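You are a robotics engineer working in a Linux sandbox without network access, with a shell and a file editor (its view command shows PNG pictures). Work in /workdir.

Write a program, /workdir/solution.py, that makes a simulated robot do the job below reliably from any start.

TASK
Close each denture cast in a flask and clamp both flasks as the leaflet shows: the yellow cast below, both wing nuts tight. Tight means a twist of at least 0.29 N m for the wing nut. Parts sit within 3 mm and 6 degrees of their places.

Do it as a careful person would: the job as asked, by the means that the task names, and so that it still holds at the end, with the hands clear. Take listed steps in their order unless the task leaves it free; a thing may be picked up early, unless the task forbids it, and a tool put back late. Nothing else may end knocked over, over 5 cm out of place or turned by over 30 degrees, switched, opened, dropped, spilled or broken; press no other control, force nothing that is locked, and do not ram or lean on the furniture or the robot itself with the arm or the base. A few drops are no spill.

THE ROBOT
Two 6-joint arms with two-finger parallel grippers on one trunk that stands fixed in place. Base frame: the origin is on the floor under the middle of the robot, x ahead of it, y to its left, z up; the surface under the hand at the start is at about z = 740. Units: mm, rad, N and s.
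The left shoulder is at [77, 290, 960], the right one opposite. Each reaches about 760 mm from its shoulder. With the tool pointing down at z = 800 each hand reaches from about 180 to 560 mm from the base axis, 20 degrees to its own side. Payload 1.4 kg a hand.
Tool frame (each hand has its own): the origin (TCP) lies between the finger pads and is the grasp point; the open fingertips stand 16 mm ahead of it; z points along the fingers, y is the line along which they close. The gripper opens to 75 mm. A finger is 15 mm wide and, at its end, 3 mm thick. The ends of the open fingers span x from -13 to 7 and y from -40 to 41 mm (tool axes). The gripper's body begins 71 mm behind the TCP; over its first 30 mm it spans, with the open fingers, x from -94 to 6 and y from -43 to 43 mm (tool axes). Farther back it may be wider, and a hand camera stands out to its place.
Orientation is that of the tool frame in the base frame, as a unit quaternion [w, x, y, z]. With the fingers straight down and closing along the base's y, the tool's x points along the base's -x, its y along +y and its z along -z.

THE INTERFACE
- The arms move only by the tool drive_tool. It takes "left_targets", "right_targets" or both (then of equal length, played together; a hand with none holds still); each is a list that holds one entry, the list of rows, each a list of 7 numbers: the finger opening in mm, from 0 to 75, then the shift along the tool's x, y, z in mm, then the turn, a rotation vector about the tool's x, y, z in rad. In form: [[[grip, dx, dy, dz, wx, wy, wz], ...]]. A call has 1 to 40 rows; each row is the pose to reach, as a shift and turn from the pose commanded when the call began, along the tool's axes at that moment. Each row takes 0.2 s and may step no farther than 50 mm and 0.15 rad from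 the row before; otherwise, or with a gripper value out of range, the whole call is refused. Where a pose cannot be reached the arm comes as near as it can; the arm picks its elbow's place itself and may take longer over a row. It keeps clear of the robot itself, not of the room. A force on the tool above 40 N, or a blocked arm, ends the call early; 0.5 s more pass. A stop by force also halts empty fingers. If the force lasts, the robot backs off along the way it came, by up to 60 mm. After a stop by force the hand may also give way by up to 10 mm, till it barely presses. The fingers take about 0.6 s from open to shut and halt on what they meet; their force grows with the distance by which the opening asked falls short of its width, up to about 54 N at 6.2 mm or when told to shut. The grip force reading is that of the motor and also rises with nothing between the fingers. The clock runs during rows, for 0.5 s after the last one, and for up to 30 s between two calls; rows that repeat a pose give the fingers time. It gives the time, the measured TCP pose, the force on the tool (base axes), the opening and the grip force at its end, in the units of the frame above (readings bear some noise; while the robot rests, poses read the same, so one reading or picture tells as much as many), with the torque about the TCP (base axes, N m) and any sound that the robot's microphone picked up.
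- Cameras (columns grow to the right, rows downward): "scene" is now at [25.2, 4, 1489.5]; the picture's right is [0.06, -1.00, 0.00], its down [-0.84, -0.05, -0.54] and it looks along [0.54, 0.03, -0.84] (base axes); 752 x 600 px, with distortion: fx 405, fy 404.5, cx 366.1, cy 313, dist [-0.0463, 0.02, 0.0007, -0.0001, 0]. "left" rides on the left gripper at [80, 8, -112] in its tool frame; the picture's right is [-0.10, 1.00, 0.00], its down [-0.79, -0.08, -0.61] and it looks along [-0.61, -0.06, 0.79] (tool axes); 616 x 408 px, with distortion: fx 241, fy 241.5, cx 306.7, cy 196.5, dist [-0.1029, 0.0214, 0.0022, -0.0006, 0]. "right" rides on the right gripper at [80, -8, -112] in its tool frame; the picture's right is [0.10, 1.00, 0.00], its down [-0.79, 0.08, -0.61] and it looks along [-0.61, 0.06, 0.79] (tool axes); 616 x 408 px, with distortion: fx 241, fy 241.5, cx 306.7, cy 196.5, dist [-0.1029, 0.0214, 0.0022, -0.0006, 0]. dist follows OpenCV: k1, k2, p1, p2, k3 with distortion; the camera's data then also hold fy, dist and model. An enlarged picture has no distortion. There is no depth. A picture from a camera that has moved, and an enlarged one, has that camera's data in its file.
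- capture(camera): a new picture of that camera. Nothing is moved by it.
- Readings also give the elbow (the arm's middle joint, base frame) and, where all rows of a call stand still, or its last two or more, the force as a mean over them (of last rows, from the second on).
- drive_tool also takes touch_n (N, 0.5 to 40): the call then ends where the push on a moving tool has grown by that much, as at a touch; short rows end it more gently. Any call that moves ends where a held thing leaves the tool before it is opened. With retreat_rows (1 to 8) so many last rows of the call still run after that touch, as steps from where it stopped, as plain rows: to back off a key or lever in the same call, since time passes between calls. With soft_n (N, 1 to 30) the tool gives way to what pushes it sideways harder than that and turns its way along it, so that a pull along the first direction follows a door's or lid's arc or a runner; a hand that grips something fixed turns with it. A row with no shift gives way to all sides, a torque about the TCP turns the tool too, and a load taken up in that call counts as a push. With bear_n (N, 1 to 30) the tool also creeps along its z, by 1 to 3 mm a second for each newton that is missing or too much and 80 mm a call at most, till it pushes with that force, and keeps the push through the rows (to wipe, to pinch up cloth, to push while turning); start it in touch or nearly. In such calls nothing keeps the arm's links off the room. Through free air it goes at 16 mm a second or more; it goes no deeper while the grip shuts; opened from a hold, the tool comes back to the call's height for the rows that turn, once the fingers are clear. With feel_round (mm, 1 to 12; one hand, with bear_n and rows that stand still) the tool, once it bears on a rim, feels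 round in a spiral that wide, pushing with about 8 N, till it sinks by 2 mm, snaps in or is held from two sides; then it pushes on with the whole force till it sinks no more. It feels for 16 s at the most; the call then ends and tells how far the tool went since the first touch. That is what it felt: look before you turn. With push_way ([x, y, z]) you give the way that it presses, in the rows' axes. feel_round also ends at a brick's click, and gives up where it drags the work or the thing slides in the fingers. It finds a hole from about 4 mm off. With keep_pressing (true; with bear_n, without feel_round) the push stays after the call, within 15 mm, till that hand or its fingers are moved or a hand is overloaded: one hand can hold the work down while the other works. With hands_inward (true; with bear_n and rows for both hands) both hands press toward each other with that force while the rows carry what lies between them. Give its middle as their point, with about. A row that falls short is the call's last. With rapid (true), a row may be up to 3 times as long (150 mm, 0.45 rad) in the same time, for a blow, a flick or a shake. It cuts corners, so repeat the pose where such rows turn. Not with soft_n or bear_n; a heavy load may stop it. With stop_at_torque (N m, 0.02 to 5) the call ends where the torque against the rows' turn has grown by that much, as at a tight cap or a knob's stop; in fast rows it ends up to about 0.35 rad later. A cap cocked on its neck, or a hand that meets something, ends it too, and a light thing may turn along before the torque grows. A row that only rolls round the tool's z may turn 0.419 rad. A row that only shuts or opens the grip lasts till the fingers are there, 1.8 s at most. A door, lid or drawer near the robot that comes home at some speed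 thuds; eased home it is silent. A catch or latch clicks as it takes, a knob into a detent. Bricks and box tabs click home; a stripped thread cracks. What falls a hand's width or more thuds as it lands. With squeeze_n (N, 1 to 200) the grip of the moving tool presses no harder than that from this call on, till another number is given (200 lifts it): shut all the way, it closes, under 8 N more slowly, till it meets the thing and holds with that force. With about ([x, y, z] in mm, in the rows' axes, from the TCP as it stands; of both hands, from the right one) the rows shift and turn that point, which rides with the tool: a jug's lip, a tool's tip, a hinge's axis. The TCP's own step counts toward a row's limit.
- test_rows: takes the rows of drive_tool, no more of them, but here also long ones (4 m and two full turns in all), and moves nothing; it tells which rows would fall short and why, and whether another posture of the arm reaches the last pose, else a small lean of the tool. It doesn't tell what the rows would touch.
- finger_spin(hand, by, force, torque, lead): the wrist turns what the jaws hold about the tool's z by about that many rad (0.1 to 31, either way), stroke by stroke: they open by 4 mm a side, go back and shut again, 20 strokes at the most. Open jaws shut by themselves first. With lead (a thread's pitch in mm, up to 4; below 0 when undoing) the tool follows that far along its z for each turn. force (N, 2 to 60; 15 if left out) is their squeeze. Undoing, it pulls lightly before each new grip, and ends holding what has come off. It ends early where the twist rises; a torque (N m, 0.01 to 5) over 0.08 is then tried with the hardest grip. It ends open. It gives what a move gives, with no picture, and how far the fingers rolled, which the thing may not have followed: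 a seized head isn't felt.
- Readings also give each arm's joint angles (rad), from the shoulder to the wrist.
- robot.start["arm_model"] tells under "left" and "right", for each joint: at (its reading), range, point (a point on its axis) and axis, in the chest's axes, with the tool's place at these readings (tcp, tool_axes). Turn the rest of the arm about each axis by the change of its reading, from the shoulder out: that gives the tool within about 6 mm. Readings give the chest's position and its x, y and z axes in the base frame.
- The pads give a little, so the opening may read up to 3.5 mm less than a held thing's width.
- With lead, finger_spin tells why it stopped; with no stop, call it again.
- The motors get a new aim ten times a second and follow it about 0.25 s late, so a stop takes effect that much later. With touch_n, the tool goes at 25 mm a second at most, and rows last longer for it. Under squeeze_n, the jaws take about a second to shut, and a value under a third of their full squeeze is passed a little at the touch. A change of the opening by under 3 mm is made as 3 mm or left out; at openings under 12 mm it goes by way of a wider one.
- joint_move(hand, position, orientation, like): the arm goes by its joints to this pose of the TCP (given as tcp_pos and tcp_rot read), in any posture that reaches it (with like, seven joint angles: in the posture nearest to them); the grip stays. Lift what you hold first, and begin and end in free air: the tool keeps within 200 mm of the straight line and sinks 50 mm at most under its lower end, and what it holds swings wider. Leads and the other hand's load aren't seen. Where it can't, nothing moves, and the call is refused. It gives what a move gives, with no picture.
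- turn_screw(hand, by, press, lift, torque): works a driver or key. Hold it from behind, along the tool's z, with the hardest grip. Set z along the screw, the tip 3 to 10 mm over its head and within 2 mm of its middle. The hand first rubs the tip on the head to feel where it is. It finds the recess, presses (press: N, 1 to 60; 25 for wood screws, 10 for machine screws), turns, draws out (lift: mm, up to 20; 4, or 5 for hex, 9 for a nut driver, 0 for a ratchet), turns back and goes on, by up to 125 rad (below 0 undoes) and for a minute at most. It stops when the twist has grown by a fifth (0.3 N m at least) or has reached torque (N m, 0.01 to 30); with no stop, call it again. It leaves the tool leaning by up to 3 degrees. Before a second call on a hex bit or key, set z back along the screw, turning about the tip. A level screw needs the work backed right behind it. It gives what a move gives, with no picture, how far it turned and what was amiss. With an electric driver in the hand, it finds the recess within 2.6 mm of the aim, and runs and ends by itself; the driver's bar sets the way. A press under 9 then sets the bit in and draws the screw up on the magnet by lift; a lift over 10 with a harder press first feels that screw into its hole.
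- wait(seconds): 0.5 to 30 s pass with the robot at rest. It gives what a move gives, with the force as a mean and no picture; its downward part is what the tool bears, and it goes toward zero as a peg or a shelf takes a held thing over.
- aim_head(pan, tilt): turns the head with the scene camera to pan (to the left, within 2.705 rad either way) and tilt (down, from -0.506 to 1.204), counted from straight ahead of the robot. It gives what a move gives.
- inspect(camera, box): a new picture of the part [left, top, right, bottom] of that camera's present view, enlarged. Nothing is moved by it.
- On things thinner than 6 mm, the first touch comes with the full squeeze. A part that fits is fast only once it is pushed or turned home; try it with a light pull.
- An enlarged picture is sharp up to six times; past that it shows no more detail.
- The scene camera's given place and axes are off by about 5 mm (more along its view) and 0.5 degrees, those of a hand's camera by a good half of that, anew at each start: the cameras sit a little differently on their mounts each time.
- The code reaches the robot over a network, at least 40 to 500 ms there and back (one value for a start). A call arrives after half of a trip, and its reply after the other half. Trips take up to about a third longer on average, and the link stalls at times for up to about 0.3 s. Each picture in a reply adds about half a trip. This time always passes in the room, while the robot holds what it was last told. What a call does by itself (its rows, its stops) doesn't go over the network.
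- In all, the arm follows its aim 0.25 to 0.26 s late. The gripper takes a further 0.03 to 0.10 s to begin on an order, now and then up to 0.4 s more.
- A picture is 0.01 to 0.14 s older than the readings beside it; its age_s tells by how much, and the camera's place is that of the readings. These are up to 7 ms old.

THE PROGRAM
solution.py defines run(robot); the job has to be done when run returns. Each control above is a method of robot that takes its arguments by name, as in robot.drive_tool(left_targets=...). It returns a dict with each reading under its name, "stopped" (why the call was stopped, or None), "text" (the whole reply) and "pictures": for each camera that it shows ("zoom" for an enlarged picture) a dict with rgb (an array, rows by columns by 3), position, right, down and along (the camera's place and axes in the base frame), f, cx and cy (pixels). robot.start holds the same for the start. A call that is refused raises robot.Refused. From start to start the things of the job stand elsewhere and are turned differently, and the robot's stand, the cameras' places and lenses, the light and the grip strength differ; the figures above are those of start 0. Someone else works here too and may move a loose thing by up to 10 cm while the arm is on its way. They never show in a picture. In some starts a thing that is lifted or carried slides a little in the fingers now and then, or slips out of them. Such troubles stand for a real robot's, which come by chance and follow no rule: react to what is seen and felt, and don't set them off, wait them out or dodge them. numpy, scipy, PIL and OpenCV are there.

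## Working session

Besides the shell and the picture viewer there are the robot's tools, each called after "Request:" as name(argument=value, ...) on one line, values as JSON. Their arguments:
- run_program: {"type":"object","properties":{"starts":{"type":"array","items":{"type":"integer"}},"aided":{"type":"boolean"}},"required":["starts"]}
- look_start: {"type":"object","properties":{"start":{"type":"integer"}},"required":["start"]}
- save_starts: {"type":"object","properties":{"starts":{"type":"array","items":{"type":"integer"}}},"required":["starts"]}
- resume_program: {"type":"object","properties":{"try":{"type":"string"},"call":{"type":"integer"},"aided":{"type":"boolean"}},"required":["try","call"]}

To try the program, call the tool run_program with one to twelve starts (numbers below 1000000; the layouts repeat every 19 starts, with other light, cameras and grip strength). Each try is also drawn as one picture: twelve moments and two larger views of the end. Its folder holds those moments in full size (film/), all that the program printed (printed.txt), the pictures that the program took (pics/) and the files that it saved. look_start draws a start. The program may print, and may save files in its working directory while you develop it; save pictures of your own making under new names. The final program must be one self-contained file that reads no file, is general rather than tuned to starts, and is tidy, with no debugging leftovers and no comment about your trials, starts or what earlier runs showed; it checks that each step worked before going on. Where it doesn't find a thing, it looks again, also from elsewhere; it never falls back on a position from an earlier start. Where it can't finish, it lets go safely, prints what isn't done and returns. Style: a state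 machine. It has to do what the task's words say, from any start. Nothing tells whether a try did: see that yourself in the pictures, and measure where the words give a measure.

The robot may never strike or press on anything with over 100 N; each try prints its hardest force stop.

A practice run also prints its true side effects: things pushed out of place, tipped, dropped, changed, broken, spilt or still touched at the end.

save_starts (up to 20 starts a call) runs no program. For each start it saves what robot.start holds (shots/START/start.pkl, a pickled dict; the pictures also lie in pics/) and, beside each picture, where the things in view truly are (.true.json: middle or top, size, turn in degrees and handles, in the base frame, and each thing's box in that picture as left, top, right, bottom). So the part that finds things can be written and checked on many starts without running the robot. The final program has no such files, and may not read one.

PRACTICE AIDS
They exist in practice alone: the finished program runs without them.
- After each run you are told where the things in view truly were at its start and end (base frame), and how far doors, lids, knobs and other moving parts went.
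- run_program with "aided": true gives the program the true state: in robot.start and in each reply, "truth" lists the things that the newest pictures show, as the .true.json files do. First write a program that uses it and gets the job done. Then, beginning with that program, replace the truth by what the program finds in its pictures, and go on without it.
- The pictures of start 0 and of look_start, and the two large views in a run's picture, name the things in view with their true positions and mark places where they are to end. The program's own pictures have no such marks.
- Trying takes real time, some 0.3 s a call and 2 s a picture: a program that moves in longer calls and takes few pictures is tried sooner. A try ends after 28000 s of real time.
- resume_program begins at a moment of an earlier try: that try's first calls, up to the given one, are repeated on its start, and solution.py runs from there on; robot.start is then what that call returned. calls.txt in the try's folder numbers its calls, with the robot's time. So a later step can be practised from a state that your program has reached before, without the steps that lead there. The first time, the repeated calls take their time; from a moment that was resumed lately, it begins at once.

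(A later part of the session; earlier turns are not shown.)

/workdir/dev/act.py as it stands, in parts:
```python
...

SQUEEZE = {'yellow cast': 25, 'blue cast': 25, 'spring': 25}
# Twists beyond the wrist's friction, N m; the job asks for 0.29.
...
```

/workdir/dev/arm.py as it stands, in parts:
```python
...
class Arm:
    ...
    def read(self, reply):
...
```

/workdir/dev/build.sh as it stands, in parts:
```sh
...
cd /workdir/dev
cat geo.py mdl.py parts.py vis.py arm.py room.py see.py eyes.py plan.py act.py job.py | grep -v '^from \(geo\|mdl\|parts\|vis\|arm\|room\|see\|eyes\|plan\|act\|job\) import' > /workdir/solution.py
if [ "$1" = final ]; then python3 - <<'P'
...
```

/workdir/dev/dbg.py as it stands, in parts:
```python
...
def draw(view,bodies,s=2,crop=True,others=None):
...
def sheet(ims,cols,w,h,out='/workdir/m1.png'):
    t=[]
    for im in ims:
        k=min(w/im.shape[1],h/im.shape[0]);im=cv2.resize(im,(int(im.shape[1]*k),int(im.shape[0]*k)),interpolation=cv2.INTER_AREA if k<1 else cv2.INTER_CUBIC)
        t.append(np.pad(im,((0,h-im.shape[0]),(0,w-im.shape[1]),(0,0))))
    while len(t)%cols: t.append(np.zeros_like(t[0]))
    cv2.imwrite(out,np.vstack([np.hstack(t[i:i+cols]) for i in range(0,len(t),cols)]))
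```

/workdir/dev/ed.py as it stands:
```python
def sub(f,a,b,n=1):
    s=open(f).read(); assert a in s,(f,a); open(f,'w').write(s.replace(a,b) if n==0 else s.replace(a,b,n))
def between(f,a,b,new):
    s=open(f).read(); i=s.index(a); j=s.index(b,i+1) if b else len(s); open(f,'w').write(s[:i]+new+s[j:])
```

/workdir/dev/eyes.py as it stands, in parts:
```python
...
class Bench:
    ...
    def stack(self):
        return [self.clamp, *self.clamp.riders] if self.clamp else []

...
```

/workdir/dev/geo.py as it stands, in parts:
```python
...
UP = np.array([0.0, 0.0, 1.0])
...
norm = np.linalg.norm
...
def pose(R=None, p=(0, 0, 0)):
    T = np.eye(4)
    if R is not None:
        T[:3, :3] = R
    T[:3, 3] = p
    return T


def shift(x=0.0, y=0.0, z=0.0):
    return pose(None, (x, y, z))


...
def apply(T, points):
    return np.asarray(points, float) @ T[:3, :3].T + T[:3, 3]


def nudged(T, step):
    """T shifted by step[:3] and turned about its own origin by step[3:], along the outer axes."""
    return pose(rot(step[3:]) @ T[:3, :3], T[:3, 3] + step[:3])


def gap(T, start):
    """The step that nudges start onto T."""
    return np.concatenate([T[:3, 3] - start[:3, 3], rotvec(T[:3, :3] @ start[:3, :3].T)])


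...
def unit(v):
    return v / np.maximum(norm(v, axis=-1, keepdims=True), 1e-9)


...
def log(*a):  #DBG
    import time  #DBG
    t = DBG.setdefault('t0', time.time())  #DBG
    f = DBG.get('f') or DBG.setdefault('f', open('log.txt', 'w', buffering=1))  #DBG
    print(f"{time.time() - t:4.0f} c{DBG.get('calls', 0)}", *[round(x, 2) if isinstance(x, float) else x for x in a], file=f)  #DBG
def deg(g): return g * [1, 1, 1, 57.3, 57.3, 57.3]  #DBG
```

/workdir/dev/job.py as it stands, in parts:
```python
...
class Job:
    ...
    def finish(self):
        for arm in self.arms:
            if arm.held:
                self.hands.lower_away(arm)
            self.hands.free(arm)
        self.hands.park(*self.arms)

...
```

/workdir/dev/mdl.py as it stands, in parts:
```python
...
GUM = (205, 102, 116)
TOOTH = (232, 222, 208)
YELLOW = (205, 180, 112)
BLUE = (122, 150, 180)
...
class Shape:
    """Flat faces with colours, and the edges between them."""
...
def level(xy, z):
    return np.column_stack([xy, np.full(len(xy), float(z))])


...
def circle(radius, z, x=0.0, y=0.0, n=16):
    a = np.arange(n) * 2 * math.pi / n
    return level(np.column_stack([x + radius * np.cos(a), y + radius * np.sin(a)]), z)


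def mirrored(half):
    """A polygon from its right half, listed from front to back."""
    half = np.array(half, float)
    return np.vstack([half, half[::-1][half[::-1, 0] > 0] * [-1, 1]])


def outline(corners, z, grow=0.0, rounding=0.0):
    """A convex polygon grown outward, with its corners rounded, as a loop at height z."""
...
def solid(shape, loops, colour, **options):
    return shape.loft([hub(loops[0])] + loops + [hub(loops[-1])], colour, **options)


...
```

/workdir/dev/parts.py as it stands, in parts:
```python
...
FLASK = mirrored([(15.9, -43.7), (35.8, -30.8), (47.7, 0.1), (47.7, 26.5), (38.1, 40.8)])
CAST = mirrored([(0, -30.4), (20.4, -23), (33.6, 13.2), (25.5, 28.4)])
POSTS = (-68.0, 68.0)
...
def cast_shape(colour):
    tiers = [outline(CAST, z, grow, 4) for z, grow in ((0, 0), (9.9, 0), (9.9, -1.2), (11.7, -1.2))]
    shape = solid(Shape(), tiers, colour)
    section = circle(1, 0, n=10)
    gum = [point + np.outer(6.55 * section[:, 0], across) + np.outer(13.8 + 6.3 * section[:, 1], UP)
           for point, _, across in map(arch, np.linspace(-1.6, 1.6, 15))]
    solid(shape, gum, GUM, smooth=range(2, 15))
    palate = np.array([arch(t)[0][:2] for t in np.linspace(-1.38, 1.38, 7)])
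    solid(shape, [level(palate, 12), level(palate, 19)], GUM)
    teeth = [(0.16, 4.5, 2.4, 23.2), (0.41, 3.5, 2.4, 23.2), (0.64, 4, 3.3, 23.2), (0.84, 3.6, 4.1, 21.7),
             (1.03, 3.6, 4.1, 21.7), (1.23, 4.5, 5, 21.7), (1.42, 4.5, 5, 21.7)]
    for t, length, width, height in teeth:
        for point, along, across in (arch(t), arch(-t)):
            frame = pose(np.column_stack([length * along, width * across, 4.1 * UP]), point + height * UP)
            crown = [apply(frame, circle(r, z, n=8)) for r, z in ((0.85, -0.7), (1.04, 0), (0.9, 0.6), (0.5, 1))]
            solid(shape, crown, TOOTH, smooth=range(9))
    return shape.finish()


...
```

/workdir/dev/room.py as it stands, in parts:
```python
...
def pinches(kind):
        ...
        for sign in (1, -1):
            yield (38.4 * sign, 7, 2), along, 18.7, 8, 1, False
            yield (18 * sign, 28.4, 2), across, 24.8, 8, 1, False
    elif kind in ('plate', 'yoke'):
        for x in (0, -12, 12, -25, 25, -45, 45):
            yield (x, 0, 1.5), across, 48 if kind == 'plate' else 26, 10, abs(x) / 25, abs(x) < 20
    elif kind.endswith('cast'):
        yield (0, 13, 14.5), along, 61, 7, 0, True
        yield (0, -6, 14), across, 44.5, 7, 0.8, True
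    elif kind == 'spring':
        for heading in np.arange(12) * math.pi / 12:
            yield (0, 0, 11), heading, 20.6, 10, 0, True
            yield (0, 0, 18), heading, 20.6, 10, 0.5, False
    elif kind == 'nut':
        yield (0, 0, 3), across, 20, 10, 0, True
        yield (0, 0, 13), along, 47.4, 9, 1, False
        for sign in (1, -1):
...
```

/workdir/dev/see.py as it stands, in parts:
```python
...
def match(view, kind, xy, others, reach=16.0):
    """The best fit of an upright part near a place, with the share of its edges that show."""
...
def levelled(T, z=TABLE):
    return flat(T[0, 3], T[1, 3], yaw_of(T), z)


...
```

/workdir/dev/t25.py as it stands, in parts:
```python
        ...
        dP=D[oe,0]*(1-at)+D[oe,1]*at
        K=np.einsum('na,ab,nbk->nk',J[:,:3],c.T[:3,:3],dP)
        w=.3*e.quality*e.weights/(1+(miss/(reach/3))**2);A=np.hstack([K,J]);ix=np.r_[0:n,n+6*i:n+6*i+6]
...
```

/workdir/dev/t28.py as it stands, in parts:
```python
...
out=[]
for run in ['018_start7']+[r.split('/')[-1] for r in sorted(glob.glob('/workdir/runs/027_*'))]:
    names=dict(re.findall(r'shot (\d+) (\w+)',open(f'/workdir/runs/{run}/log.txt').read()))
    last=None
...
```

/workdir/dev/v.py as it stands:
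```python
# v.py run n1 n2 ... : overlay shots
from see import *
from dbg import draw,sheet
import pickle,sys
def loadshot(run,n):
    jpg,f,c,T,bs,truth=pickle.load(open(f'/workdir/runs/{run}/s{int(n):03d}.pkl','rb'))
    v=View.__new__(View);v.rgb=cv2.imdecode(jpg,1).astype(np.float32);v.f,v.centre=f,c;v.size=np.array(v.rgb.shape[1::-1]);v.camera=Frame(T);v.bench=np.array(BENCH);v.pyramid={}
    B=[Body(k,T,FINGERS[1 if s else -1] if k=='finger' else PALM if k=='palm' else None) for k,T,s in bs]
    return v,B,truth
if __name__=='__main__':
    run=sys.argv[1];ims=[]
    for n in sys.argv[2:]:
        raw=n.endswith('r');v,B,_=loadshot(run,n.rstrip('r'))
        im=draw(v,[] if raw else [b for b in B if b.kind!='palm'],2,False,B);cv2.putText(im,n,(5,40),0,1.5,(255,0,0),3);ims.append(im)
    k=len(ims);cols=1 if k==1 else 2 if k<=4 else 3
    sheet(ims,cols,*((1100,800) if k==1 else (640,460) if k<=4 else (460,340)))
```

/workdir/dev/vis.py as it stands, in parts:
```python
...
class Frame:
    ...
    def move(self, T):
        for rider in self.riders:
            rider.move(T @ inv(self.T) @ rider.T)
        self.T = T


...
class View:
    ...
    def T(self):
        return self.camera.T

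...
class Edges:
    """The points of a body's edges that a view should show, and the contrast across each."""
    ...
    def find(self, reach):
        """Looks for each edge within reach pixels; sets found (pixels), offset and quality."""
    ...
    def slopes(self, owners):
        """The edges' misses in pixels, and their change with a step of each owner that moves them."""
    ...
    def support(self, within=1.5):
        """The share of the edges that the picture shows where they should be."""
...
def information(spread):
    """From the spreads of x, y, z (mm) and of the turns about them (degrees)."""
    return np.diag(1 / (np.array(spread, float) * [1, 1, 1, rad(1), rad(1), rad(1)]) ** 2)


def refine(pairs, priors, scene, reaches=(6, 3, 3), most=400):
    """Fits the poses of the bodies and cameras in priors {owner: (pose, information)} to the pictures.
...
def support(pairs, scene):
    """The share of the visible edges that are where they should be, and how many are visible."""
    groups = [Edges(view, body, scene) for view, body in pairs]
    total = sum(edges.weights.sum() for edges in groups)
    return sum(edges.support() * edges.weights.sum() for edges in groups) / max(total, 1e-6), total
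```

View /workdir/m1.png

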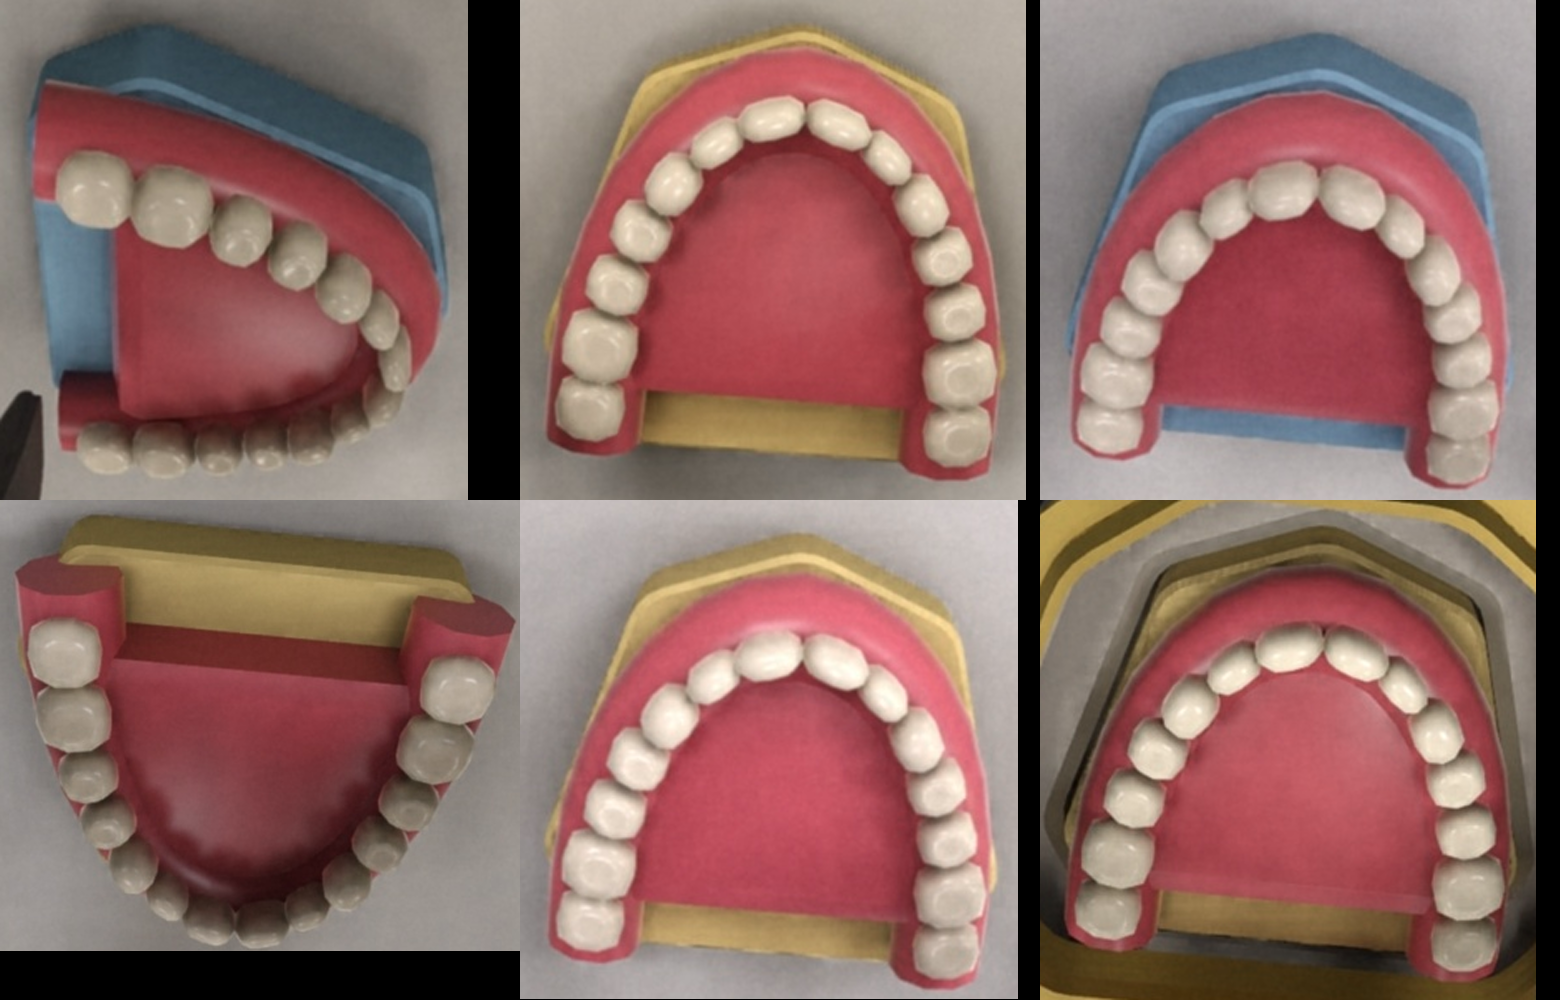

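```bash
cd /workdir/dev; cat > t29.py <<'E'
from v import *
import json,re
P0=dict(c0y=-30.4,c1x=20.4,c1y=-23,c2x=33.6,c2y=13.2,c3x=25.5,c3y=28.4,h1=9.9,ins=1.3,h2=11.3,ax=25.3,ay=24.9,ab=46.9,gw=6.55,gh=6.3,gz=13.8,te=1.58,pt=1.36,pz=18.,tz=21.7,th=4.1,
 t0=.16,t1=.41,t2=.64,t3=.84,t4=1.03,t5=1.23,t6=1.42,l0=4.5,l1=3.5,l2=4.,l3=3.6,l5=4.5,w0=2.4,w2=3.3,w3=4.1,w5=5.,fz=23.2,fh=4.1)
def make(p,colour=YELLOW):
    C=mirrored([(0,p['c0y']),(p['c1x'],p['c1y']),(p['c2x'],p['c2y']),(p['c3x'],p['c3y'])])
    def arch(t):
        along = unit(np.array([p['ax'] * math.cos(t), p['ab'] * math.sin(t), 0]))
        return np.array([p['ax'] * math.sin(t), p['ay'] - p['ab'] * math.cos(t), 0]), along, np.cross(UP, along)
    shape = solid(Shape(), [outline(C, 0,0,4), outline(C, p['h1'],0,4),outline(C, p['h2'],-p['ins'],4)], colour,smooth=(3,))
    section = circle(1, 0, n=10)
    gum = [point + np.outer(p['gw'] * section[:, 0], across) + np.outer(p['gz'] + p['gh'] * section[:, 1], UP)
           for point, _, across in map(arch, np.linspace(-p['te'], p['te'], 15))]
    solid(shape, gum, GUM, smooth=range(2, 15))
    palate = np.array([arch(t)[0][:2] for t in np.linspace(-p['pt'], p['pt'], 7)])
    solid(shape, [level(palate, p['h2']), level(palate, p['pz'])], GUM)
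    teeth = [(p['t0'], p['l0'], p['w0']), (p['t1'], p['l1'], p['w0']), (p['t2'], p['l2'], p['w2']), (p['t3'], p['l3'], p['w3']), (p['t4'], p['l3'], p['w3']), (p['t5'], p['l5'], p['w5']),(p['t6'], p['l5'], p['w5'])]
    for k,(t, length, width) in enumerate(teeth):
        z,h=(p['fz'],p['fh']) if k<3 else (p['tz'],p['th'])
        for point, along, across in (arch(t), arch(-t)):
            frame = pose(np.column_stack([length * along, width * across, h * UP]), point + z * UP)
            crown = [apply(frame, circle(r, z, n=8)) for r, z in ((0.85, -0.7), (1.04, 0), (0.9, 0.6), (0.5, 1))]
            solid(shape, crown, TOOTH, smooth=range(9))
    return shape
V=[]
for run,ns in (('018_start7',[(2,'t'),(3,'h'),(30,'s'),(80,'t'),(81,'h'),(98,'s')]),('027_start0',[(33,'t'),(34,'h'),(49,'s')]),('027_start1',[(31,'t'),(32,'h')]),('027_start12',[(38,'t'),(39,'h'),(54,'s'),(96,'t'),(99,'t')]),('027_start3',[(40,'t'),(41,'h'),(121,'h')])):
    for n,mode in ns:
        v,B,_=loadshot(run,n);c=min([b for b in B if 'cast' in b.kind],key=lambda b:norm(b.middle-v.T[:3,3]))
        if run[:3]=='018': c.move(c.T@shift(0,.8,0))
        if mode=='t': pr=(levelled(c.T),information((5,5,1.,.4,.4,5)))
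        elif mode=='s':
            bo=min([b for b in B if b.kind=='bottom'],key=lambda b:norm(b.T[:3,3]-c.T[:3,3]));refine([(v,bo)],{bo:(bo.T,information((2,2,2,.1,.1,2)))},B,(3,2));pr=(bo.T@shift(z=6),information((.4,.4,.3,.1,.1,.5)));c.move(pr[0])
        else: pr=(c.T,information((5,5,5,3,3,3)))
        V.append((v,B,c,pr,mode,n))
p=dict(P0);keys=list(p);sig=np.array([.03 if k in('te','pt') or re.match(r't\d',k) else 1.5 for k in keys])
for it,reach in enumerate((9,9,8,7,6,5,4,4,3,3,3)):
    sh=make(p).finish();E0=sh.edges;shs={'yellow cast':sh,'blue cast':make(p,BLUE).finish()}
    D=np.stack([(np.array(make({**p,k:p[k]+s*.05}).edges,float)-E0)/.05 for k,s in zip(keys,sig)],-1)
    n=len(keys);H=np.zeros((n+6*len(V),)*2);g=np.zeros(len(H));H[:n,:n]=np.eye(n);g[:n]=[(p[k]-P0[k])/s for k,s in zip(keys,sig)];sup=[]
    for i,(v,B,c,pr,mode,_) in enumerate(V):
        c.shape=shs[c.kind]
        e=Edges(v,c,B,1500);sup.append(e.support());e.find(reach);miss,sl=e.slopes([c]);J=sl[c]
        oe,at=c.shape.on_edge[e.index],c.shape.at[e.index][:,None,None]
        dP=D[oe,0]*(1-at)+D[oe,1]*at
        K=np.einsum('na,ab,nbk->nk',J[:,:3],c.T[:3,:3],dP)
        w=.3*e.quality*e.weights/(1+(miss/(reach/3))**2);A=np.hstack([K,J]);ix=np.r_[0:n,n+6*i:n+6*i+6]
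        H[np.ix_(ix,ix)]+=A.T@(w[:,None]*A);g[ix]+=A.T@(w*miss);s=slice(n+6*i,n+6*i+6);H[s,s]+=pr[1];g[s]+=pr[1]@gap(c.T,pr[0])
    st=-np.linalg.solve(H,g)
    for k,s,d in zip(keys,sig,st): p[k]+=s*d
    for i,(v,B,c,*_) in enumerate(V): c.move(nudged(c.T,st[n+6*i:n+6*i+6]))
    if it in(0,10):print(np.round(np.array(sup)*100).astype(int),round(np.mean(sup),3))
print({k:round(float(x),2) for k,x in p.items()})
for v,B,c,pr,mode,n in V:
    a=deg(gap(c.T,pr[0]));T=c.T;refine([(v,c)],{c:(T,information((3,3,3,3,3,3)))},B,(4,3,2));print(n,mode,a,deg(gap(c.T,T)))
sheet([draw(v,[c],3,True,B) for v,B,c,pr,m,n in V if n in(32,96,41,39)],2,700,560)
E
python3 t29.py
```

```text
[59 42 40 60 49 56 73 70 61 50 39 71 68 69 60 60 49 39 26] 0.547
[84 75 70 83 70 75 85 77 76 69 59 84 79 78 79 78 71 60 62] 0.744
{'c0y': -30.47, 'c1x': 20.27, 'c1y': -23.1, 'c2x': 33.26, 'c2y': 12.69, 'c3x': 25.88, 'c3y': 27.56, 'h1': 10.39, 'ins': -0.11, 'h2': 10.79, 'ax': 25.25, 'ay': 24.86, 'ab': 46.94, 'gw': 6.53, 'gh': 6.78, 'gz': 14.69, 'te': 1.57, 'pt': 1.38, 'pz': 18.47, 'tz': 21.57, 'th': 3.61, 't0': 0.16, 't1': 0.41, 't2': 0.64, 't3': 0.84, 't4': 1.03, 't5': 1.22, 't6': 1.42, 'l0': 4.45, 'l1': 3.53, 'l2': 3.91, 'l3': 4.18, 'l5': 4.94, 'w0': 2.39, 'w2': 3.21, 'w3': 4.0, 'w5': 5.0, 'fz': 23.17, 'fh': 4.54}
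2 t [-0.1 -0.2  0.7 -0.2  0.2 -0.2] [-0.1 -0.0 -0.0 -0.1  0.3 -0.1]
3 h [-0.5 -0.6  0.9 -1.5  1.4 -0.3] [ 0.0  0.0  0.0  0.0 -0.0  0.0]
30 s [ 0.3  0.5  0.1 -0.0 -0.0 -0.6] [ 0.1 -0.0  0.0 -0.2 -0.2 -0.4]
80 t [ 0.1 -0.2  0.2  0.0 -0.1 -0.1] [ 0.0  0.0  0.0  0.0 -0.1  0.1]
81 h [ 0.1 -0.3 -0.5  0.8 -0.0  0.1] [-0.0  0.1  0.0  0.0 -0.0 -0.0]
98 s [-0.2 -0.2 -0.1  0.0 -0.0  0.2] [ 0.1  0.0 -0.2  0.1 -0.1  0.1]
33 t [-0.1  0.2  0.6  0.3  0.1 -0.2] [-0.0  0.1  0.1  0.2  0.1 -0.0]
34 h [-0.0 -0.0  0.2 -0.1  0.0  0.0] [ 0.0 -0.0 -0.1 -0.1 -0.0  0.0]
49 s [-0.2  0.1 -0.2  0.0 -0.0  0.3] [ 0.1  0.1 -0.1  0.1 -0.2  0.1]
31 t [-0.9  0.6  0.7 -0.1 -0.1 -0.4] [-0.0 -0.0  0.2 -0.2 -0.0 -0.1]
32 h [-1.1  0.3  1.2 -1.4 -0.7 -0.6] [-0.1 -0.0  0.1 -0.2  0.1 -0.1]
38 t [-0.1  0.0  0.5  0.0  0.0  0.1] [ 0.0  0.0  0.0  0.0  0.0 -0.0]
39 h [-0.2 -0.0  0.1 -0.1  0.2  0.1] [ 0.0 -0.0 -0.0 -0.0 -0.0  0.1]
54 s [-0.1  0.0 -0.2  0.0  0.0  0.3] [-0.1  0.0 -0.1  0.0  0.4  0.1]
96 t [-0.6  0.1  0.2  0.0  0.1 -0.6] [-0.1  0.1  0.1  0.0  0.3 -0.1]
99 t [-0.5  0.1 -0.0  0.1  0.1 -0.4] [-0.2  0.1  0.1  0.1  0.4 -0.1]
40 t [-1.2  0.1  0.9 -0.1 -0.1 -0.1] [-0.1 -0.1  0.2 -0.4  0.0 -0.2]
41 h [-1.7  0.0  1.7 -0.9 -0.3 -0.7] [-0.1 -0.0  0.1 -0.2  0.1 -0.1]
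121 h [-4.3  0.7  4.2  0.2  3.8 -0.8] [-0.1 -0.0 -0.1 -0.1  0.4 -0.1]
```

View /workdir/m1.png

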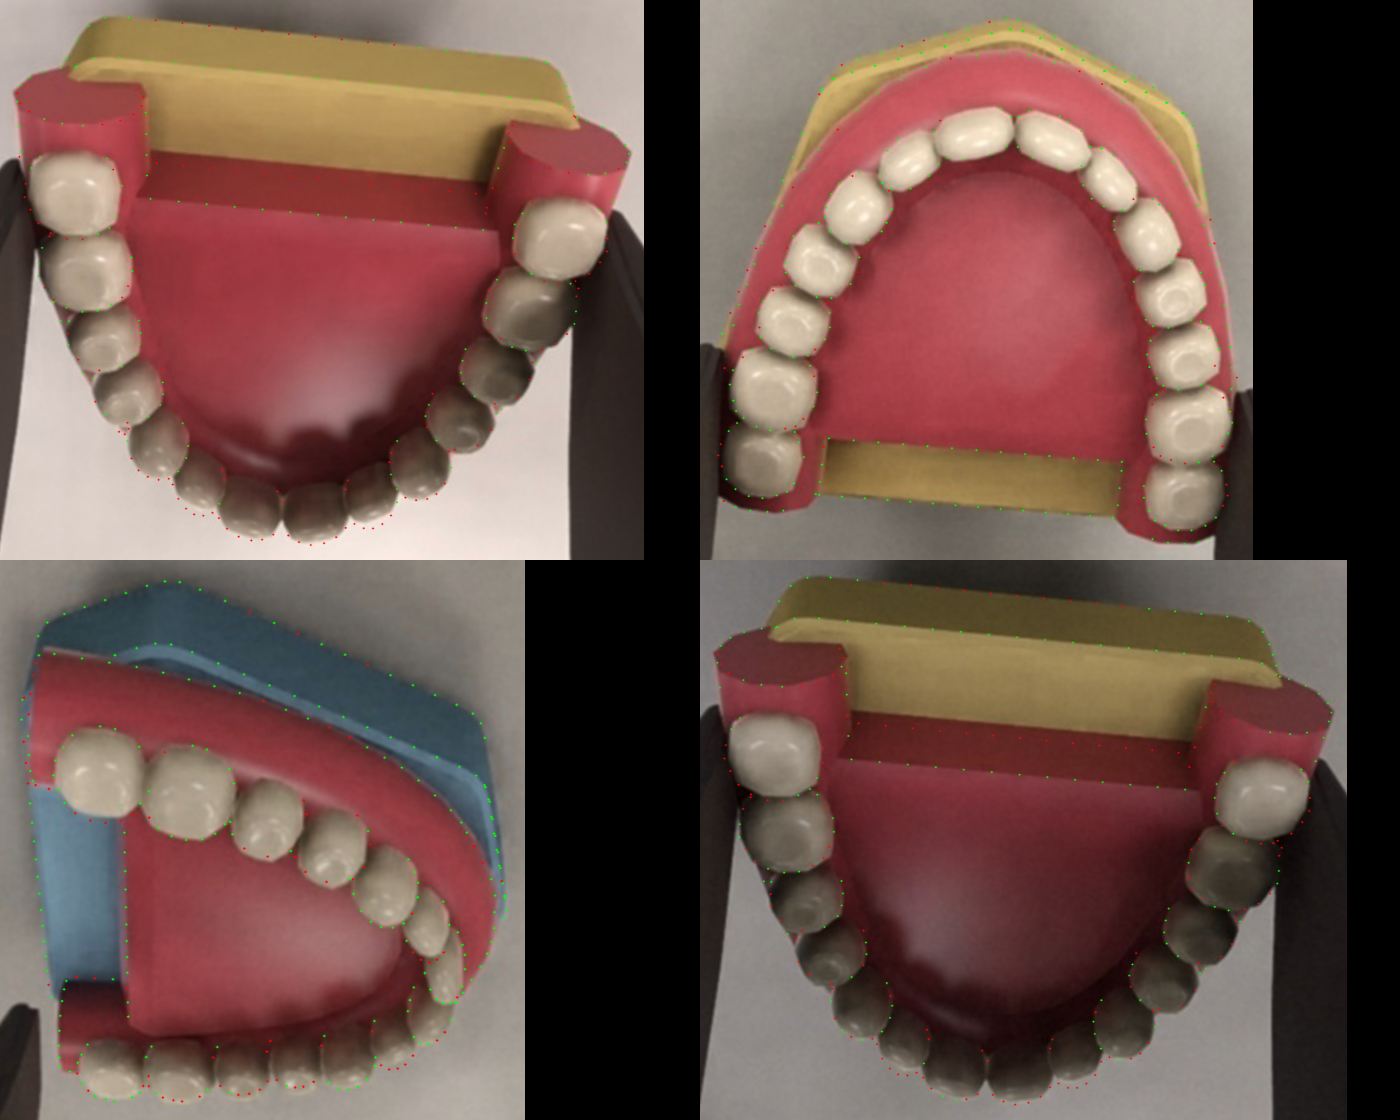

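```bash
cd /workdir/dev; python3 - <<'E'
s=open('t29.py').read()
s=s.replace("h1=9.9,ins=1.3,h2=11.3","h1=10.4,ins=1.5,h2=8.4").replace("c3y=28.4","c3y=27.6").replace("gh=6.3,gz=13.8,te=1.58,pt=1.36,pz=18.","gh=6.8,gz=14.7,te=1.57,pt=1.38,pz=18.5")
s=s.replace("outline(C, p['h2'],-p['ins'],4)], colour,smooth=(3,))","outline(C, p['h1'],-p['ins'],4),outline(C, p['h2'],-p['ins'],4)], colour,smooth=(3,4))")
s=s.replace("(9,9,8,7,6,5,4,4,3,3,3)","(8,7,6,6,5,5,4,4,3,3,3)")
open('t29.py','w').write(s)
E
python3 t29.py | head -30
```

```text
[63 41 47 66 60 66 77 73 61 28 19 76 71 74 61 64 31 20 26] 0.54
[83 75 73 83 73 76 84 78 78 76 67 83 79 79 79 79 77 68 71] 0.769
{'c0y': -30.52, 'c1x': 20.36, 'c1y': -23.11, 'c2x': 33.45, 'c2y': 12.8, 'c3x': 25.85, 'c3y': 27.81, 'h1': 10.46, 'ins': 2.76, 'h2': 7.56, 'ax': 25.27, 'ay': 24.93, 'ab': 46.96, 'gw': 6.55, 'gh': 6.75, 'gz': 14.49, 'te': 1.58, 'pt': 1.38, 'pz': 18.24, 'tz': 21.31, 'th': 3.87, 't0': 0.16, 't1': 0.41, 't2': 0.64, 't3': 0.84, 't4': 1.03, 't5': 1.22, 't6': 1.42, 'l0': 4.46, 'l1': 3.52, 'l2': 3.88, 'l3': 4.13, 'l5': 4.86, 'w0': 2.39, 'w2': 3.22, 'w3': 4.0, 'w5': 4.99, 'fz': 22.98, 'fh': 4.57}
2 t [-0.0 -0.3  0.6 -0.3  0.2 -0.2] [-0.0 -0.1 -0.0 -0.2  0.1 -0.1]
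3 h [-0.5 -0.7  0.9 -1.6  1.4 -0.3] [-0.0 -0.0 -0.1 -0.0 -0.0  0.1]
30 s [ 0.3  0.6  0.1 -0.0 -0.0 -0.6] [ 0.2 -0.0 -0.1 -0.2 -0.4 -0.3]
80 t [ 0.1 -0.3  0.3 -0.0 -0.1 -0.2] [ 0.0 -0.0  0.0 -0.0 -0.1  0.0]
81 h [ 0.1 -0.4 -0.4  0.7 -0.0  0.1] [-0.0 -0.1 -0.1 -0.0  0.1 -0.0]
98 s [-0.2 -0.2 -0.0  0.0 -0.0  0.2] [-0.0 -0.1  0.0 -0.0 -0.2  0.1]
33 t [-0.1  0.1  0.6  0.2  0.1 -0.2] [-0.0  0.0  0.0  0.1  0.1 -0.0]
34 h [-0.0 -0.0  0.3 -0.2  0.0  0.0] [ 0.0 -0.0 -0.1 -0.0 -0.1  0.0]
49 s [-0.2  0.2 -0.2  0.0 -0.0  0.3] [ 0.2  0.1 -0.2  0.4 -0.3  0.2]
31 t [-0.7  0.4  0.6 -0.1 -0.1 -0.4] [ 0.0  0.1  0.2  0.1 -0.3  0.1]
32 h [-0.9  0.2  1.4 -1.6 -0.9 -0.6] [-0.0  0.0  0.1 -0.1 -0.1 -0.0]
38 t [-0.1 -0.0  0.4 -0.0  0.0  0.1] [ 0.0 -0.0  0.1 -0.1  0.0 -0.0]
39 h [-0.2 -0.1  0.1 -0.2  0.3  0.1] [0.0 0.1 0.1 0.2 0.0 0.0]
54 s [-0.1  0.0 -0.2  0.0  0.0  0.3] [-0.0  0.0 -0.2  0.2  0.1  0.1]
96 t [-0.4  0.0  0.2  0.0  0.1 -0.6] [-0.0  0.0 -0.1  0.1  0.1  0.0]
99 t [-0.3  0.0 -0.0  0.1  0.1 -0.5] [-0.1  0.1 -0.0  0.2  0.3 -0.0]
40 t [-1.0  0.1  0.8 -0.1 -0.0 -0.1] [-0.1 -0.0  0.2 -0.1 -0.1 -0.0]
41 h [-1.5  0.0  2.0 -1.0 -0.6 -0.7] [-0.0 -0.1  0.2 -0.2 -0.1 -0.1]
121 h [-4.0  0.6  4.3  0.1  3.7 -0.9] [-0.1 -0.0  0.1 -0.2  0.1 -0.1]
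```

```bash
cd /workdir/dev; cat ed.py; python3 - <<'E'
from ed import *
sub('parts.py',"CAST = mirrored([(0, -30.4), (20.4, -23), (33.6, 13.2), (25.5, 28.4)])","CAST = mirrored([(0, -30.5), (20.4, -23.1), (33.4, 12.8), (25.9, 27.8)])")
sub('parts.py',"""((0, 0), (9.9, 0), (9.9, -1.2), (11.7, -1.2))]
    shape = solid(Shape(), tiers, colour)""","""((0, 0), (10.5, 0), (10.5, -2.8), (7.6, -2.8))]
    shape = solid(Shape(), tiers, colour, smooth=(3, 4))""")
sub('parts.py',"np.outer(13.8 + 6.3 * section[:, 1], UP)","np.outer(14.5 + 6.75 * section[:, 1], UP)")
sub('parts.py',"np.linspace(-1.6, 1.6, 15)","np.linspace(-1.58, 1.58, 15)")
sub('parts.py',"[level(palate, 12), level(palate, 19)]","[level(palate, 7.6), level(palate, 18.2)]")
between('parts.py',"    teeth = [(0.16","            crown = [","""    teeth = [(0.16, 4.5, 2.4), (0.41, 3.5, 2.4), (0.64, 3.9, 3.2), (0.84, 4.1, 4), (1.03, 4.1, 4), (1.22, 4.9, 5), (1.42, 4.9, 5)]
    for t, length, width in teeth:
        z, height = (23, 4.6) if t < 0.7 else (21.3, 3.9)
        for point, along, across in (arch(t), arch(-t)):
            frame = pose(np.column_stack([length * along, width * across, height * UP]), point + z * UP)
""")
sub('room.py',"yield (0, -6, 14), across, 44.5, 7, 0.8, True","yield (0, -4.5, 14), across, 48, 9, 1.5, False")
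E
sed -n '/^def cast_shape/,/^def finger/p' parts.py; cd ..; for s in 4 5 13; do echo == $s; grep -n -m1 -A32 "STATE pull" runs/027_start$s/log.txt | grep -v shot | cut -c1-330 | sed 's/  */ /g' | head -26; done
```

```text
def sub(f,a,b,n=1):
    s=open(f).read(); assert a in s,(f,a); open(f,'w').write(s.replace(a,b) if n==0 else s.replace(a,b,n))
def between(f,a,b,new):
    s=open(f).read(); i=s.index(a); j=s.index(b,i+1) if b else len(s); open(f,'w').write(s[:i]+new+s[j:])
def cast_shape(colour):
    tiers = [outline(CAST, z, grow, 4) for z, grow in ((0, 0), (10.5, 0), (10.5, -2.8), (7.6, -2.8))]
    shape = solid(Shape(), tiers, colour, smooth=(3, 4))
    section = circle(1, 0, n=10)
    gum = [point + np.outer(6.55 * section[:, 0], across) + np.outer(14.5 + 6.75 * section[:, 1], UP)
           for point, _, across in map(arch, np.linspace(-1.58, 1.58, 15))]
    solid(shape, gum, GUM, smooth=range(2, 15))
    palate = np.array([arch(t)[0][:2] for t in np.linspace(-1.38, 1.38, 7)])
    solid(shape, [level(palate, 7.6), level(palate, 18.2)], GUM)
    teeth = [(0.16, 4.5, 2.4), (0.41, 3.5, 2.4), (0.64, 3.9, 3.2), (0.84, 4.1, 4), (1.03, 4.1, 4), (1.22, 4.9, 5), (1.42, 4.9, 5)]
    for t, length, width in teeth:
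        z, height = (23, 4.6) if t < 0.7 else (21.3, 3.9)
        for point, along, across in (arch(t), arch(-t)):
            frame = pose(np.column_stack([length * along, width * across, height * UP]), point + z * UP)
            crown = [apply(frame, circle(r, z, n=8)) for r, z in ((0.85, -0.7), (1.04, 0), (0.9, 0.6), (0.5, 1))]
            solid(shape, crown, TOOTH, smooth=range(9))
    return shape.finish()


def finger_shape(sign):
== 4
121: 228 c79 STATE pull robot time 166.9
122- 236 c81 f l n23 [ 1.3 4.8 -7.3 20.3 -9.5 3.4] mm [-1.5 0.2 -4.1] None [ 0.5 -0.3 0.1]
123- 237 c82 locate l w1 f241 share 0.72 seen 649 [-1.2 1.7 -2.5 0.2 0.3 0.1]
125- 243 c83 f r n30 [ 4.2 -17.2 3.4 17.0 0.1 -6.5] mm [-2.1 1.2 0.8] None [-1.3 0.7 3.1]
126- 245 c84 locate r w1 f241 share 0.80 seen 744 [-2.2 -0.5 -2.1 -0.0 0.1 -0.1]
128- 247 c85 f l n8 [ 2.6 -13.3 21.6 -2.1 3.6 -2.2] mm [-0.8 4.2 -0.1] None [-0.7 0.9 0.4]
129- 247 c85 f r n7 [ 1.4 -1.3 -2.7 -0.4 -5.1 7.3] mm [ 1.4 -0.3 1.3] None [-0.2 -0.5 -1.0]
130- 247 c86 f l n1 [ 0.7 -4.5 -1.2 6.0 6.1 -2.4] mm [1.1 1.1 2.2] None [-0.7 1.4 0.2]
131- 250 c87 posts [9.9, 9.4]
132- 258 c88 STOPPED time: 197.7
133-left_tcp_pos: [430.4, -19.6, 832.4]
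134-left_tcp_rot: [0.508, 0.276, 0.79, -0.205]
135-left_ft_force: [-0.2, 0.5, -0.7]
136-left_wrist_torque: [0.0, -0.04, 0.02]
137-left_opening: 0.0
138-left_finger_force: 43.9
139-left_joint angles: [0.703, 0.546, 0.0, 2.297, -0.86, 1.557, 0.04]
140-left_elbow: [180.1, 197.9, 1186.0]
141-right_tcp_pos: [375.9, -159.7, 833.1]
142-right_tcp_rot: [0.539, -0.195, 0.813, 0.101]
143-right_ft_for
144- 261 c90 TROUBLE Stopped('stopped in row 22 (left hand): the held thing left the tool; the commanded pose is now the measured one')
145- 261 c90 STATE recover robot time 199.2
146- 264 c94 STATE choose robot time 202.7
147- 264 c94 clamp [ 483.6 -184.5] 15.25 reach 676.1
148- 265 c94 STATE pull robot time 202.7
== 5
99: 170 c66 STATE pull robot time 115.4
100- 174 c67 f l n12 [ 1.6 7.6 2.4 13.8 -1.2 2.8] mm [-2.0 2.7 -8.5] None [-0.5 -0.5 1.0]
101- 175 c68 locate l w1 f241 share 0.67 seen 426 [-0.3 0.8 -2.5 -0.0 0.2 0.1]
103- 180 c69 f r n30 [-3.0 5.1 0.5 21.8 3.8 -0.0] mm [-3.2 -1.7 -6.5] None [ 1.4 -0.4 -1.1]
104- 182 c70 locate r w1 f241 share 0.79 seen 436 [ 6.4 -1.1 -2.7 0.3 0.9 0.4]
106- 184 c71 f l n8 [ 1.0 -0.2 4.3 2.5 5.5 -5.5] mm [ 0.2 2.3 -2.2] None [-0.3 -0.3 0.2]
107- 184 c71 f r n7 [-0.3 3.2 -3.0 3.4 2.4 1.5] mm [ 0.2 0.3 -1.1] None [-0.2 0.0 0.5]
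108- 186 c72 posts [9.6, 9.6]
109- 196 c73 STOPPED time: 138.6
110-left_tcp_pos: [453.0, -10.6, 850.7]
111-left_tcp_rot: [0.542, 0.25, 0.78, -0.189]
112-left_ft_force: [0.8, 0.4, -0.1]
113-left_wrist_torque: [0.0, 0.02, -0.02]
114-left_opening: 0.0
115-left_finger_force: 18.8
116-left_joint angles: [0.675, 0.536, 0.0, 2.279, -0.897, 1.597, 0.035]
117-left_elbow: [181.0, 203.2, 1187.0]
118-right_tcp_pos: [383.9, -121.8, 843.6]
119-right_tcp_rot: [0.551, -0.189, 0.803, 0.126]
120-right_ft_for
121- 199 c75 TROUBLE Stopped('stopped in row 24 (left hand): the held thing left the tool; the commanded pose is now the measured one')
122- 199 c75 STATE recover robot time 140.2
123- 204 c79 STATE choose robot time 143.6
124- 204 c79 clamp [ 542.5 -147.3] 3.11 reach 706.91
125- 204 c79 STATE pull robot time 143.6
126- 208 c80 f l n11 [ -5.5 -7.3 22.0 -13.0 -9.1 -7.3] mm [-5.6 -1.4 -2.1] None [-6.1 3.2 1.0]
== 13
124: 221 c83 STATE pull robot time 165.4
125- 226 c84 f l n24 [-1.4 6.5 -7.8 11.2 -0.3 -1.7] mm [-0.1 -0.8 -2.7] None [ 0.8 -1.0 0.1]
126- 227 c85 locate l w1 f241 share 0.77 seen 617 [-2.4 3.8 -5.3 0.2 0.7 -1.0]
128- 232 c86 f r n21 [ 2.9 3.3 -4.0 18.2 -0.3 -2.1] mm [-1.9 1.0 -3.9] None [0.5 0.4 0.4]
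129- 233 c87 locate r w1 f241 share 0.78 seen 330 [-1.6 -1.7 -2.3 -0.4 0.2 -0.1]
131- 235 c88 f l n8 [ 4.0 1.6 4.4 -1.5 -2.0 2.3] mm [ 0.3 2.3 -2.2] None [-2.7 1.3 1.0]
132- 235 c88 f r n8 [ 1.0 -2.9 5.0 -6.9 -2.3 -4.6] mm [-0.4 0.3 1.2] None [-0.6 0.5 -0.1]
133- 238 c89 posts [9.7, 9.7]
134- 247 c90 STOPPED time: 191.4
135-left_tcp_pos: [387.4, 25.5, 855.1]
136-left_tcp_rot: [0.558, 0.298, 0.756, -0.167]
137-left_ft_force: [-0.2, 1.2, 0.2]
138-left_wrist_torque: [-0.03, 0.01, -0.01]
139-left_opening: 0.0
140-left_finger_force: 11.0
141-left_joint angles: [0.726, 0.37, 0.0, 2.609, -1.082, 1.628, -0.065]
142-left_elbow: [145.9, 223.2, 1205.9]
143-right_tcp_pos: [462.4, -121.0, 836.7]
144-right_tcp_rot: [0.543, -0.098, 0.829, 0.096]
145-right_ft_
146- 250 c92 TROUBLE Stopped('stopped in row 24 (left hand): the held thing left the tool; the commanded pose is now the measured one')
147- 250 c92 STATE recover robot time 193.3
148- 255 c96 STATE choose robot time 197.4
149- 255 c96 clamp [560.4 -93.6] -9.66 reach 600.02
150- 256 c96 STATE pull robot time 197.4
151- 259 c97 f l n7 [ 9.5 -21.6 17.2 -47.9 7.3 -5.4] mm [ 5.9 2.8 14.5] None [-6.9 8.3 3.2]
```

```bash
cd /workdir/dev; python3 - <<'E'
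from v import *
import re
for run in ('027_start4','027_start5','027_start13','027_start0','027_start1','027_start3','027_start12','027_start8'):
    L=open(f'/workdir/runs/{run}/log.txt').read()
    if 'STATE pull' not in L: print(run,'no pull'); continue
    i=L.index('STATE pull'); ns=re.findall(r'shot (\d+)',L[i:])[:4]
    print(run,re.findall(r'(dragged.*)',L)[:3])
    for n in ns[1:]:
        v,B,t=loadshot(run,n)
        c=[x for x in t if 'clamp' in x['name'] or 'base' in x['name'] or 'press' in x['name']]
        print('   ',n,[(x['name'],x['centre'],x['yaw'],x['tilt']) for x in c])
E
cat ../tab.py | head -30; python3 ../tab.py | cut -c1-200 | head -24
```

```text
027_start4 []
    28 [('flask clamp', [481.0, -187.0, 838.0], 15.0, 0), ('pressure plate', [420.0, -504.0, 745.0], 74.0, 0)]
    29 [('flask clamp', [435.0, -129.0, 846.0], 42.0, 12), ('pressure plate', [420.0, -504.0, 745.0], 74.0, 0)]
    30 [('flask clamp', [432.0, -119.0, 845.0], 32.0, 10), ('pressure plate', [420.0, -504.0, 745.0], 74.0, 0)]
027_start5 []
    22 [('flask clamp', [536.0, -149.0, 838.0], 3.0, 0), ('pressure plate', [351.0, 335.0, 745.0], 132.0, 0)]
    23 [('flask clamp', [463.0, -102.0, 849.0], 36.0, 22), ('pressure plate', [351.0, 335.0, 745.0], 132.0, 0)]
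    24 [('flask clamp', [464.0, -103.0, 849.0], 35.0, 22), ('pressure plate', [351.0, 335.0, 745.0], 132.0, 0)]
027_start13 []
    27 [('flask clamp', [553.0, -92.0, 838.0], -10.0, 0), ('pressure plate', [377.0, -406.0, 745.0], 108.0, 0)]
    28 [('flask clamp', [448.0, -69.0, 847.0], -73.0, 7), ('pressure plate', [377.0, -406.0, 745.0], 108.0, 0)]
    29 [('flask clamp', [456.0, -52.0, 841.0], -78.0, 3), ('pressure plate', [377.0, -406.0, 745.0], 108.0, 0)]
027_start0 ['dragged [-4.9  4.3  0.0  0.0  0.0 -2.8] [array([ 0.6, -1.9, -0.2]), array([ 2.7, -1.8, -0.3])]', 'dragged [ 2.0  1.6  0.0  0.0  0.0 -0.9] [array([ 2.3, -2.1,  0.4]), array([ 3.1, -4.7,  0.1])]']
    12 [('flask clamp', [520.0, -22.0, 838.0], -52.0, 0), ('pressure plate', [385.0, 281.0, 745.0], -16.0, 0)]
    13 [('flask clamp', [352.0, -6.0, 838.0], -93.0, 0), ('pressure plate', [385.0, 281.0, 745.0], -16.0, 0)]
    14 [('flask clamp', [352.0, -6.0, 838.0], -93.0, 0), ('pressure plate', [385.0, 281.0, 745.0], -16.0, 0)]
027_start1 ['dragged [-2.5 -2.1  0.0  0.0  0.0  0.2] [array([ 3.0, -1.2, -1.5]), array([2.4, 3.0, 1.0])]']
    12 [('flask clamp', [468.0, 33.0, 838.0], -97.0, 0), ('pressure plate', [422.0, -257.0, 745.0], -180.0, 0)]
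    13 [('flask clamp', [352.0, 4.0, 838.0], -93.0, 0), ('pressure plate', [422.0, -257.0, 745.0], -180.0, 0)]
    14 [('flask clamp', [352.0, 4.0, 838.0], -93.0, 0), ('pressure plate', [422.0, -257.0, 745.0], -180.0, 0)]
027_start3 ['dragged [-4.0  8.5  0.0  0.0  0.0 -5.0] [array([ 1.4, -3.7, -1.2]), array([ 2.9, -4.8,  0.1])]', 'dragged [ 1.1  3.9  0.0  0.0  0.0 -3.1] [array([-1.1, -3.5,  0.9]), array([ 4.7, -7.5, -0.2])]']
    17 [('flask clamp', [481.0, -113.0, 838.0], -72.0, 0), ('pressure plate', [485.0, 165.0, 745.0], -52.0, 0)]
    18 [('flask clamp', [358.0, -26.0, 838.0], -90.0, 0), ('pressure plate', [485.0, 165.0, 745.0], -52.0, 0)]
    19 [('flask clamp', [358.0, -26.0, 838.0], -90.0, 0), ('pressure plate', [485.0, 165.0, 745.0], -52.0, 0)]
027_start12 ['dragged [-4.2 -0.7  0.0  0.0  0.0  1.4] [array([ 2.1, -3.2, -1.9]), array([ 3.8,  1.8, -2.9])]']
    12 [('flask clamp', [468.0, 8.0, 838.0], -86.0, 0), ('pressure plate', [450.0, 218.0, 745.0], 123.0, 0)]
    13 [('flask clamp', [352.0, -1.0, 838.0], -92.0, 0), ('pressure plate', [450.0, 218.0, 745.0], 123.0, 0)]
    14 [('flask clamp', [352.0, -1.0, 838.0], -92.0, 0), ('pressure plate', [450.0, 218.0, 745.0], 123.0, 0)]
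027_start8 ['dragged [-5.3  2.2  0.0  0.0  0.0 -0.6] [array([ 2.7, -2.4, -3.1]), array([ 2.0,  0.9, -2.1])]']
    22 [('flask clamp', [503.0, -32.0, 838.0], -93.0, 0), ('pressure plate', [482.0, -410.0, 745.0], 111.0, 0)]
    23 [('flask clamp', [367.0, -4.0, 838.0], -91.0, 0), ('pressure plate', [482.0, -410.0, 745.0], 111.0, 0)]
    24 [('flask clamp', [367.0, -4.0, 838.0], -91.0, 0), ('pressure plate', [482.0, -410.0, 745.0], 111.0, 0)]
import json,glob
for s in range(19):
    seen={}
    for c in ['scene','left','right']:
        for t in json.load(open(f'shots/{s}/pics/000_{c}.true.json'))['things']:
            seen[(t['name'],tuple(t['centre']))]=t
    print('--',s,len(seen))
    print('; '.join(f"{k[0].replace('flask ','').replace(' denture cast','')} {int(k[1][0])},{int(k[1][1])},{t['yaw']:.0f}" for k,t in sorted(seen.items())))
    print({k[0]:(t['size'],t['foot_top_z']) for k,t in seen.items() if k[0] in('flask clamp','flask ring')})Traceback (most recent call last):
  File "/workdir/dev/../tab.py", line 5, in <module>
    for t in json.load(open(f'shots/{s}/pics/000_{c}.true.json'))['things']:
                       ~~~~^^^^^^^^^^^^^^^^^^^^^^^^^^^^^^^^^^^^^
FileNotFoundError: [Errno 2] No such file or directory: 'shots/0/pics/000_scene.true.json'
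```

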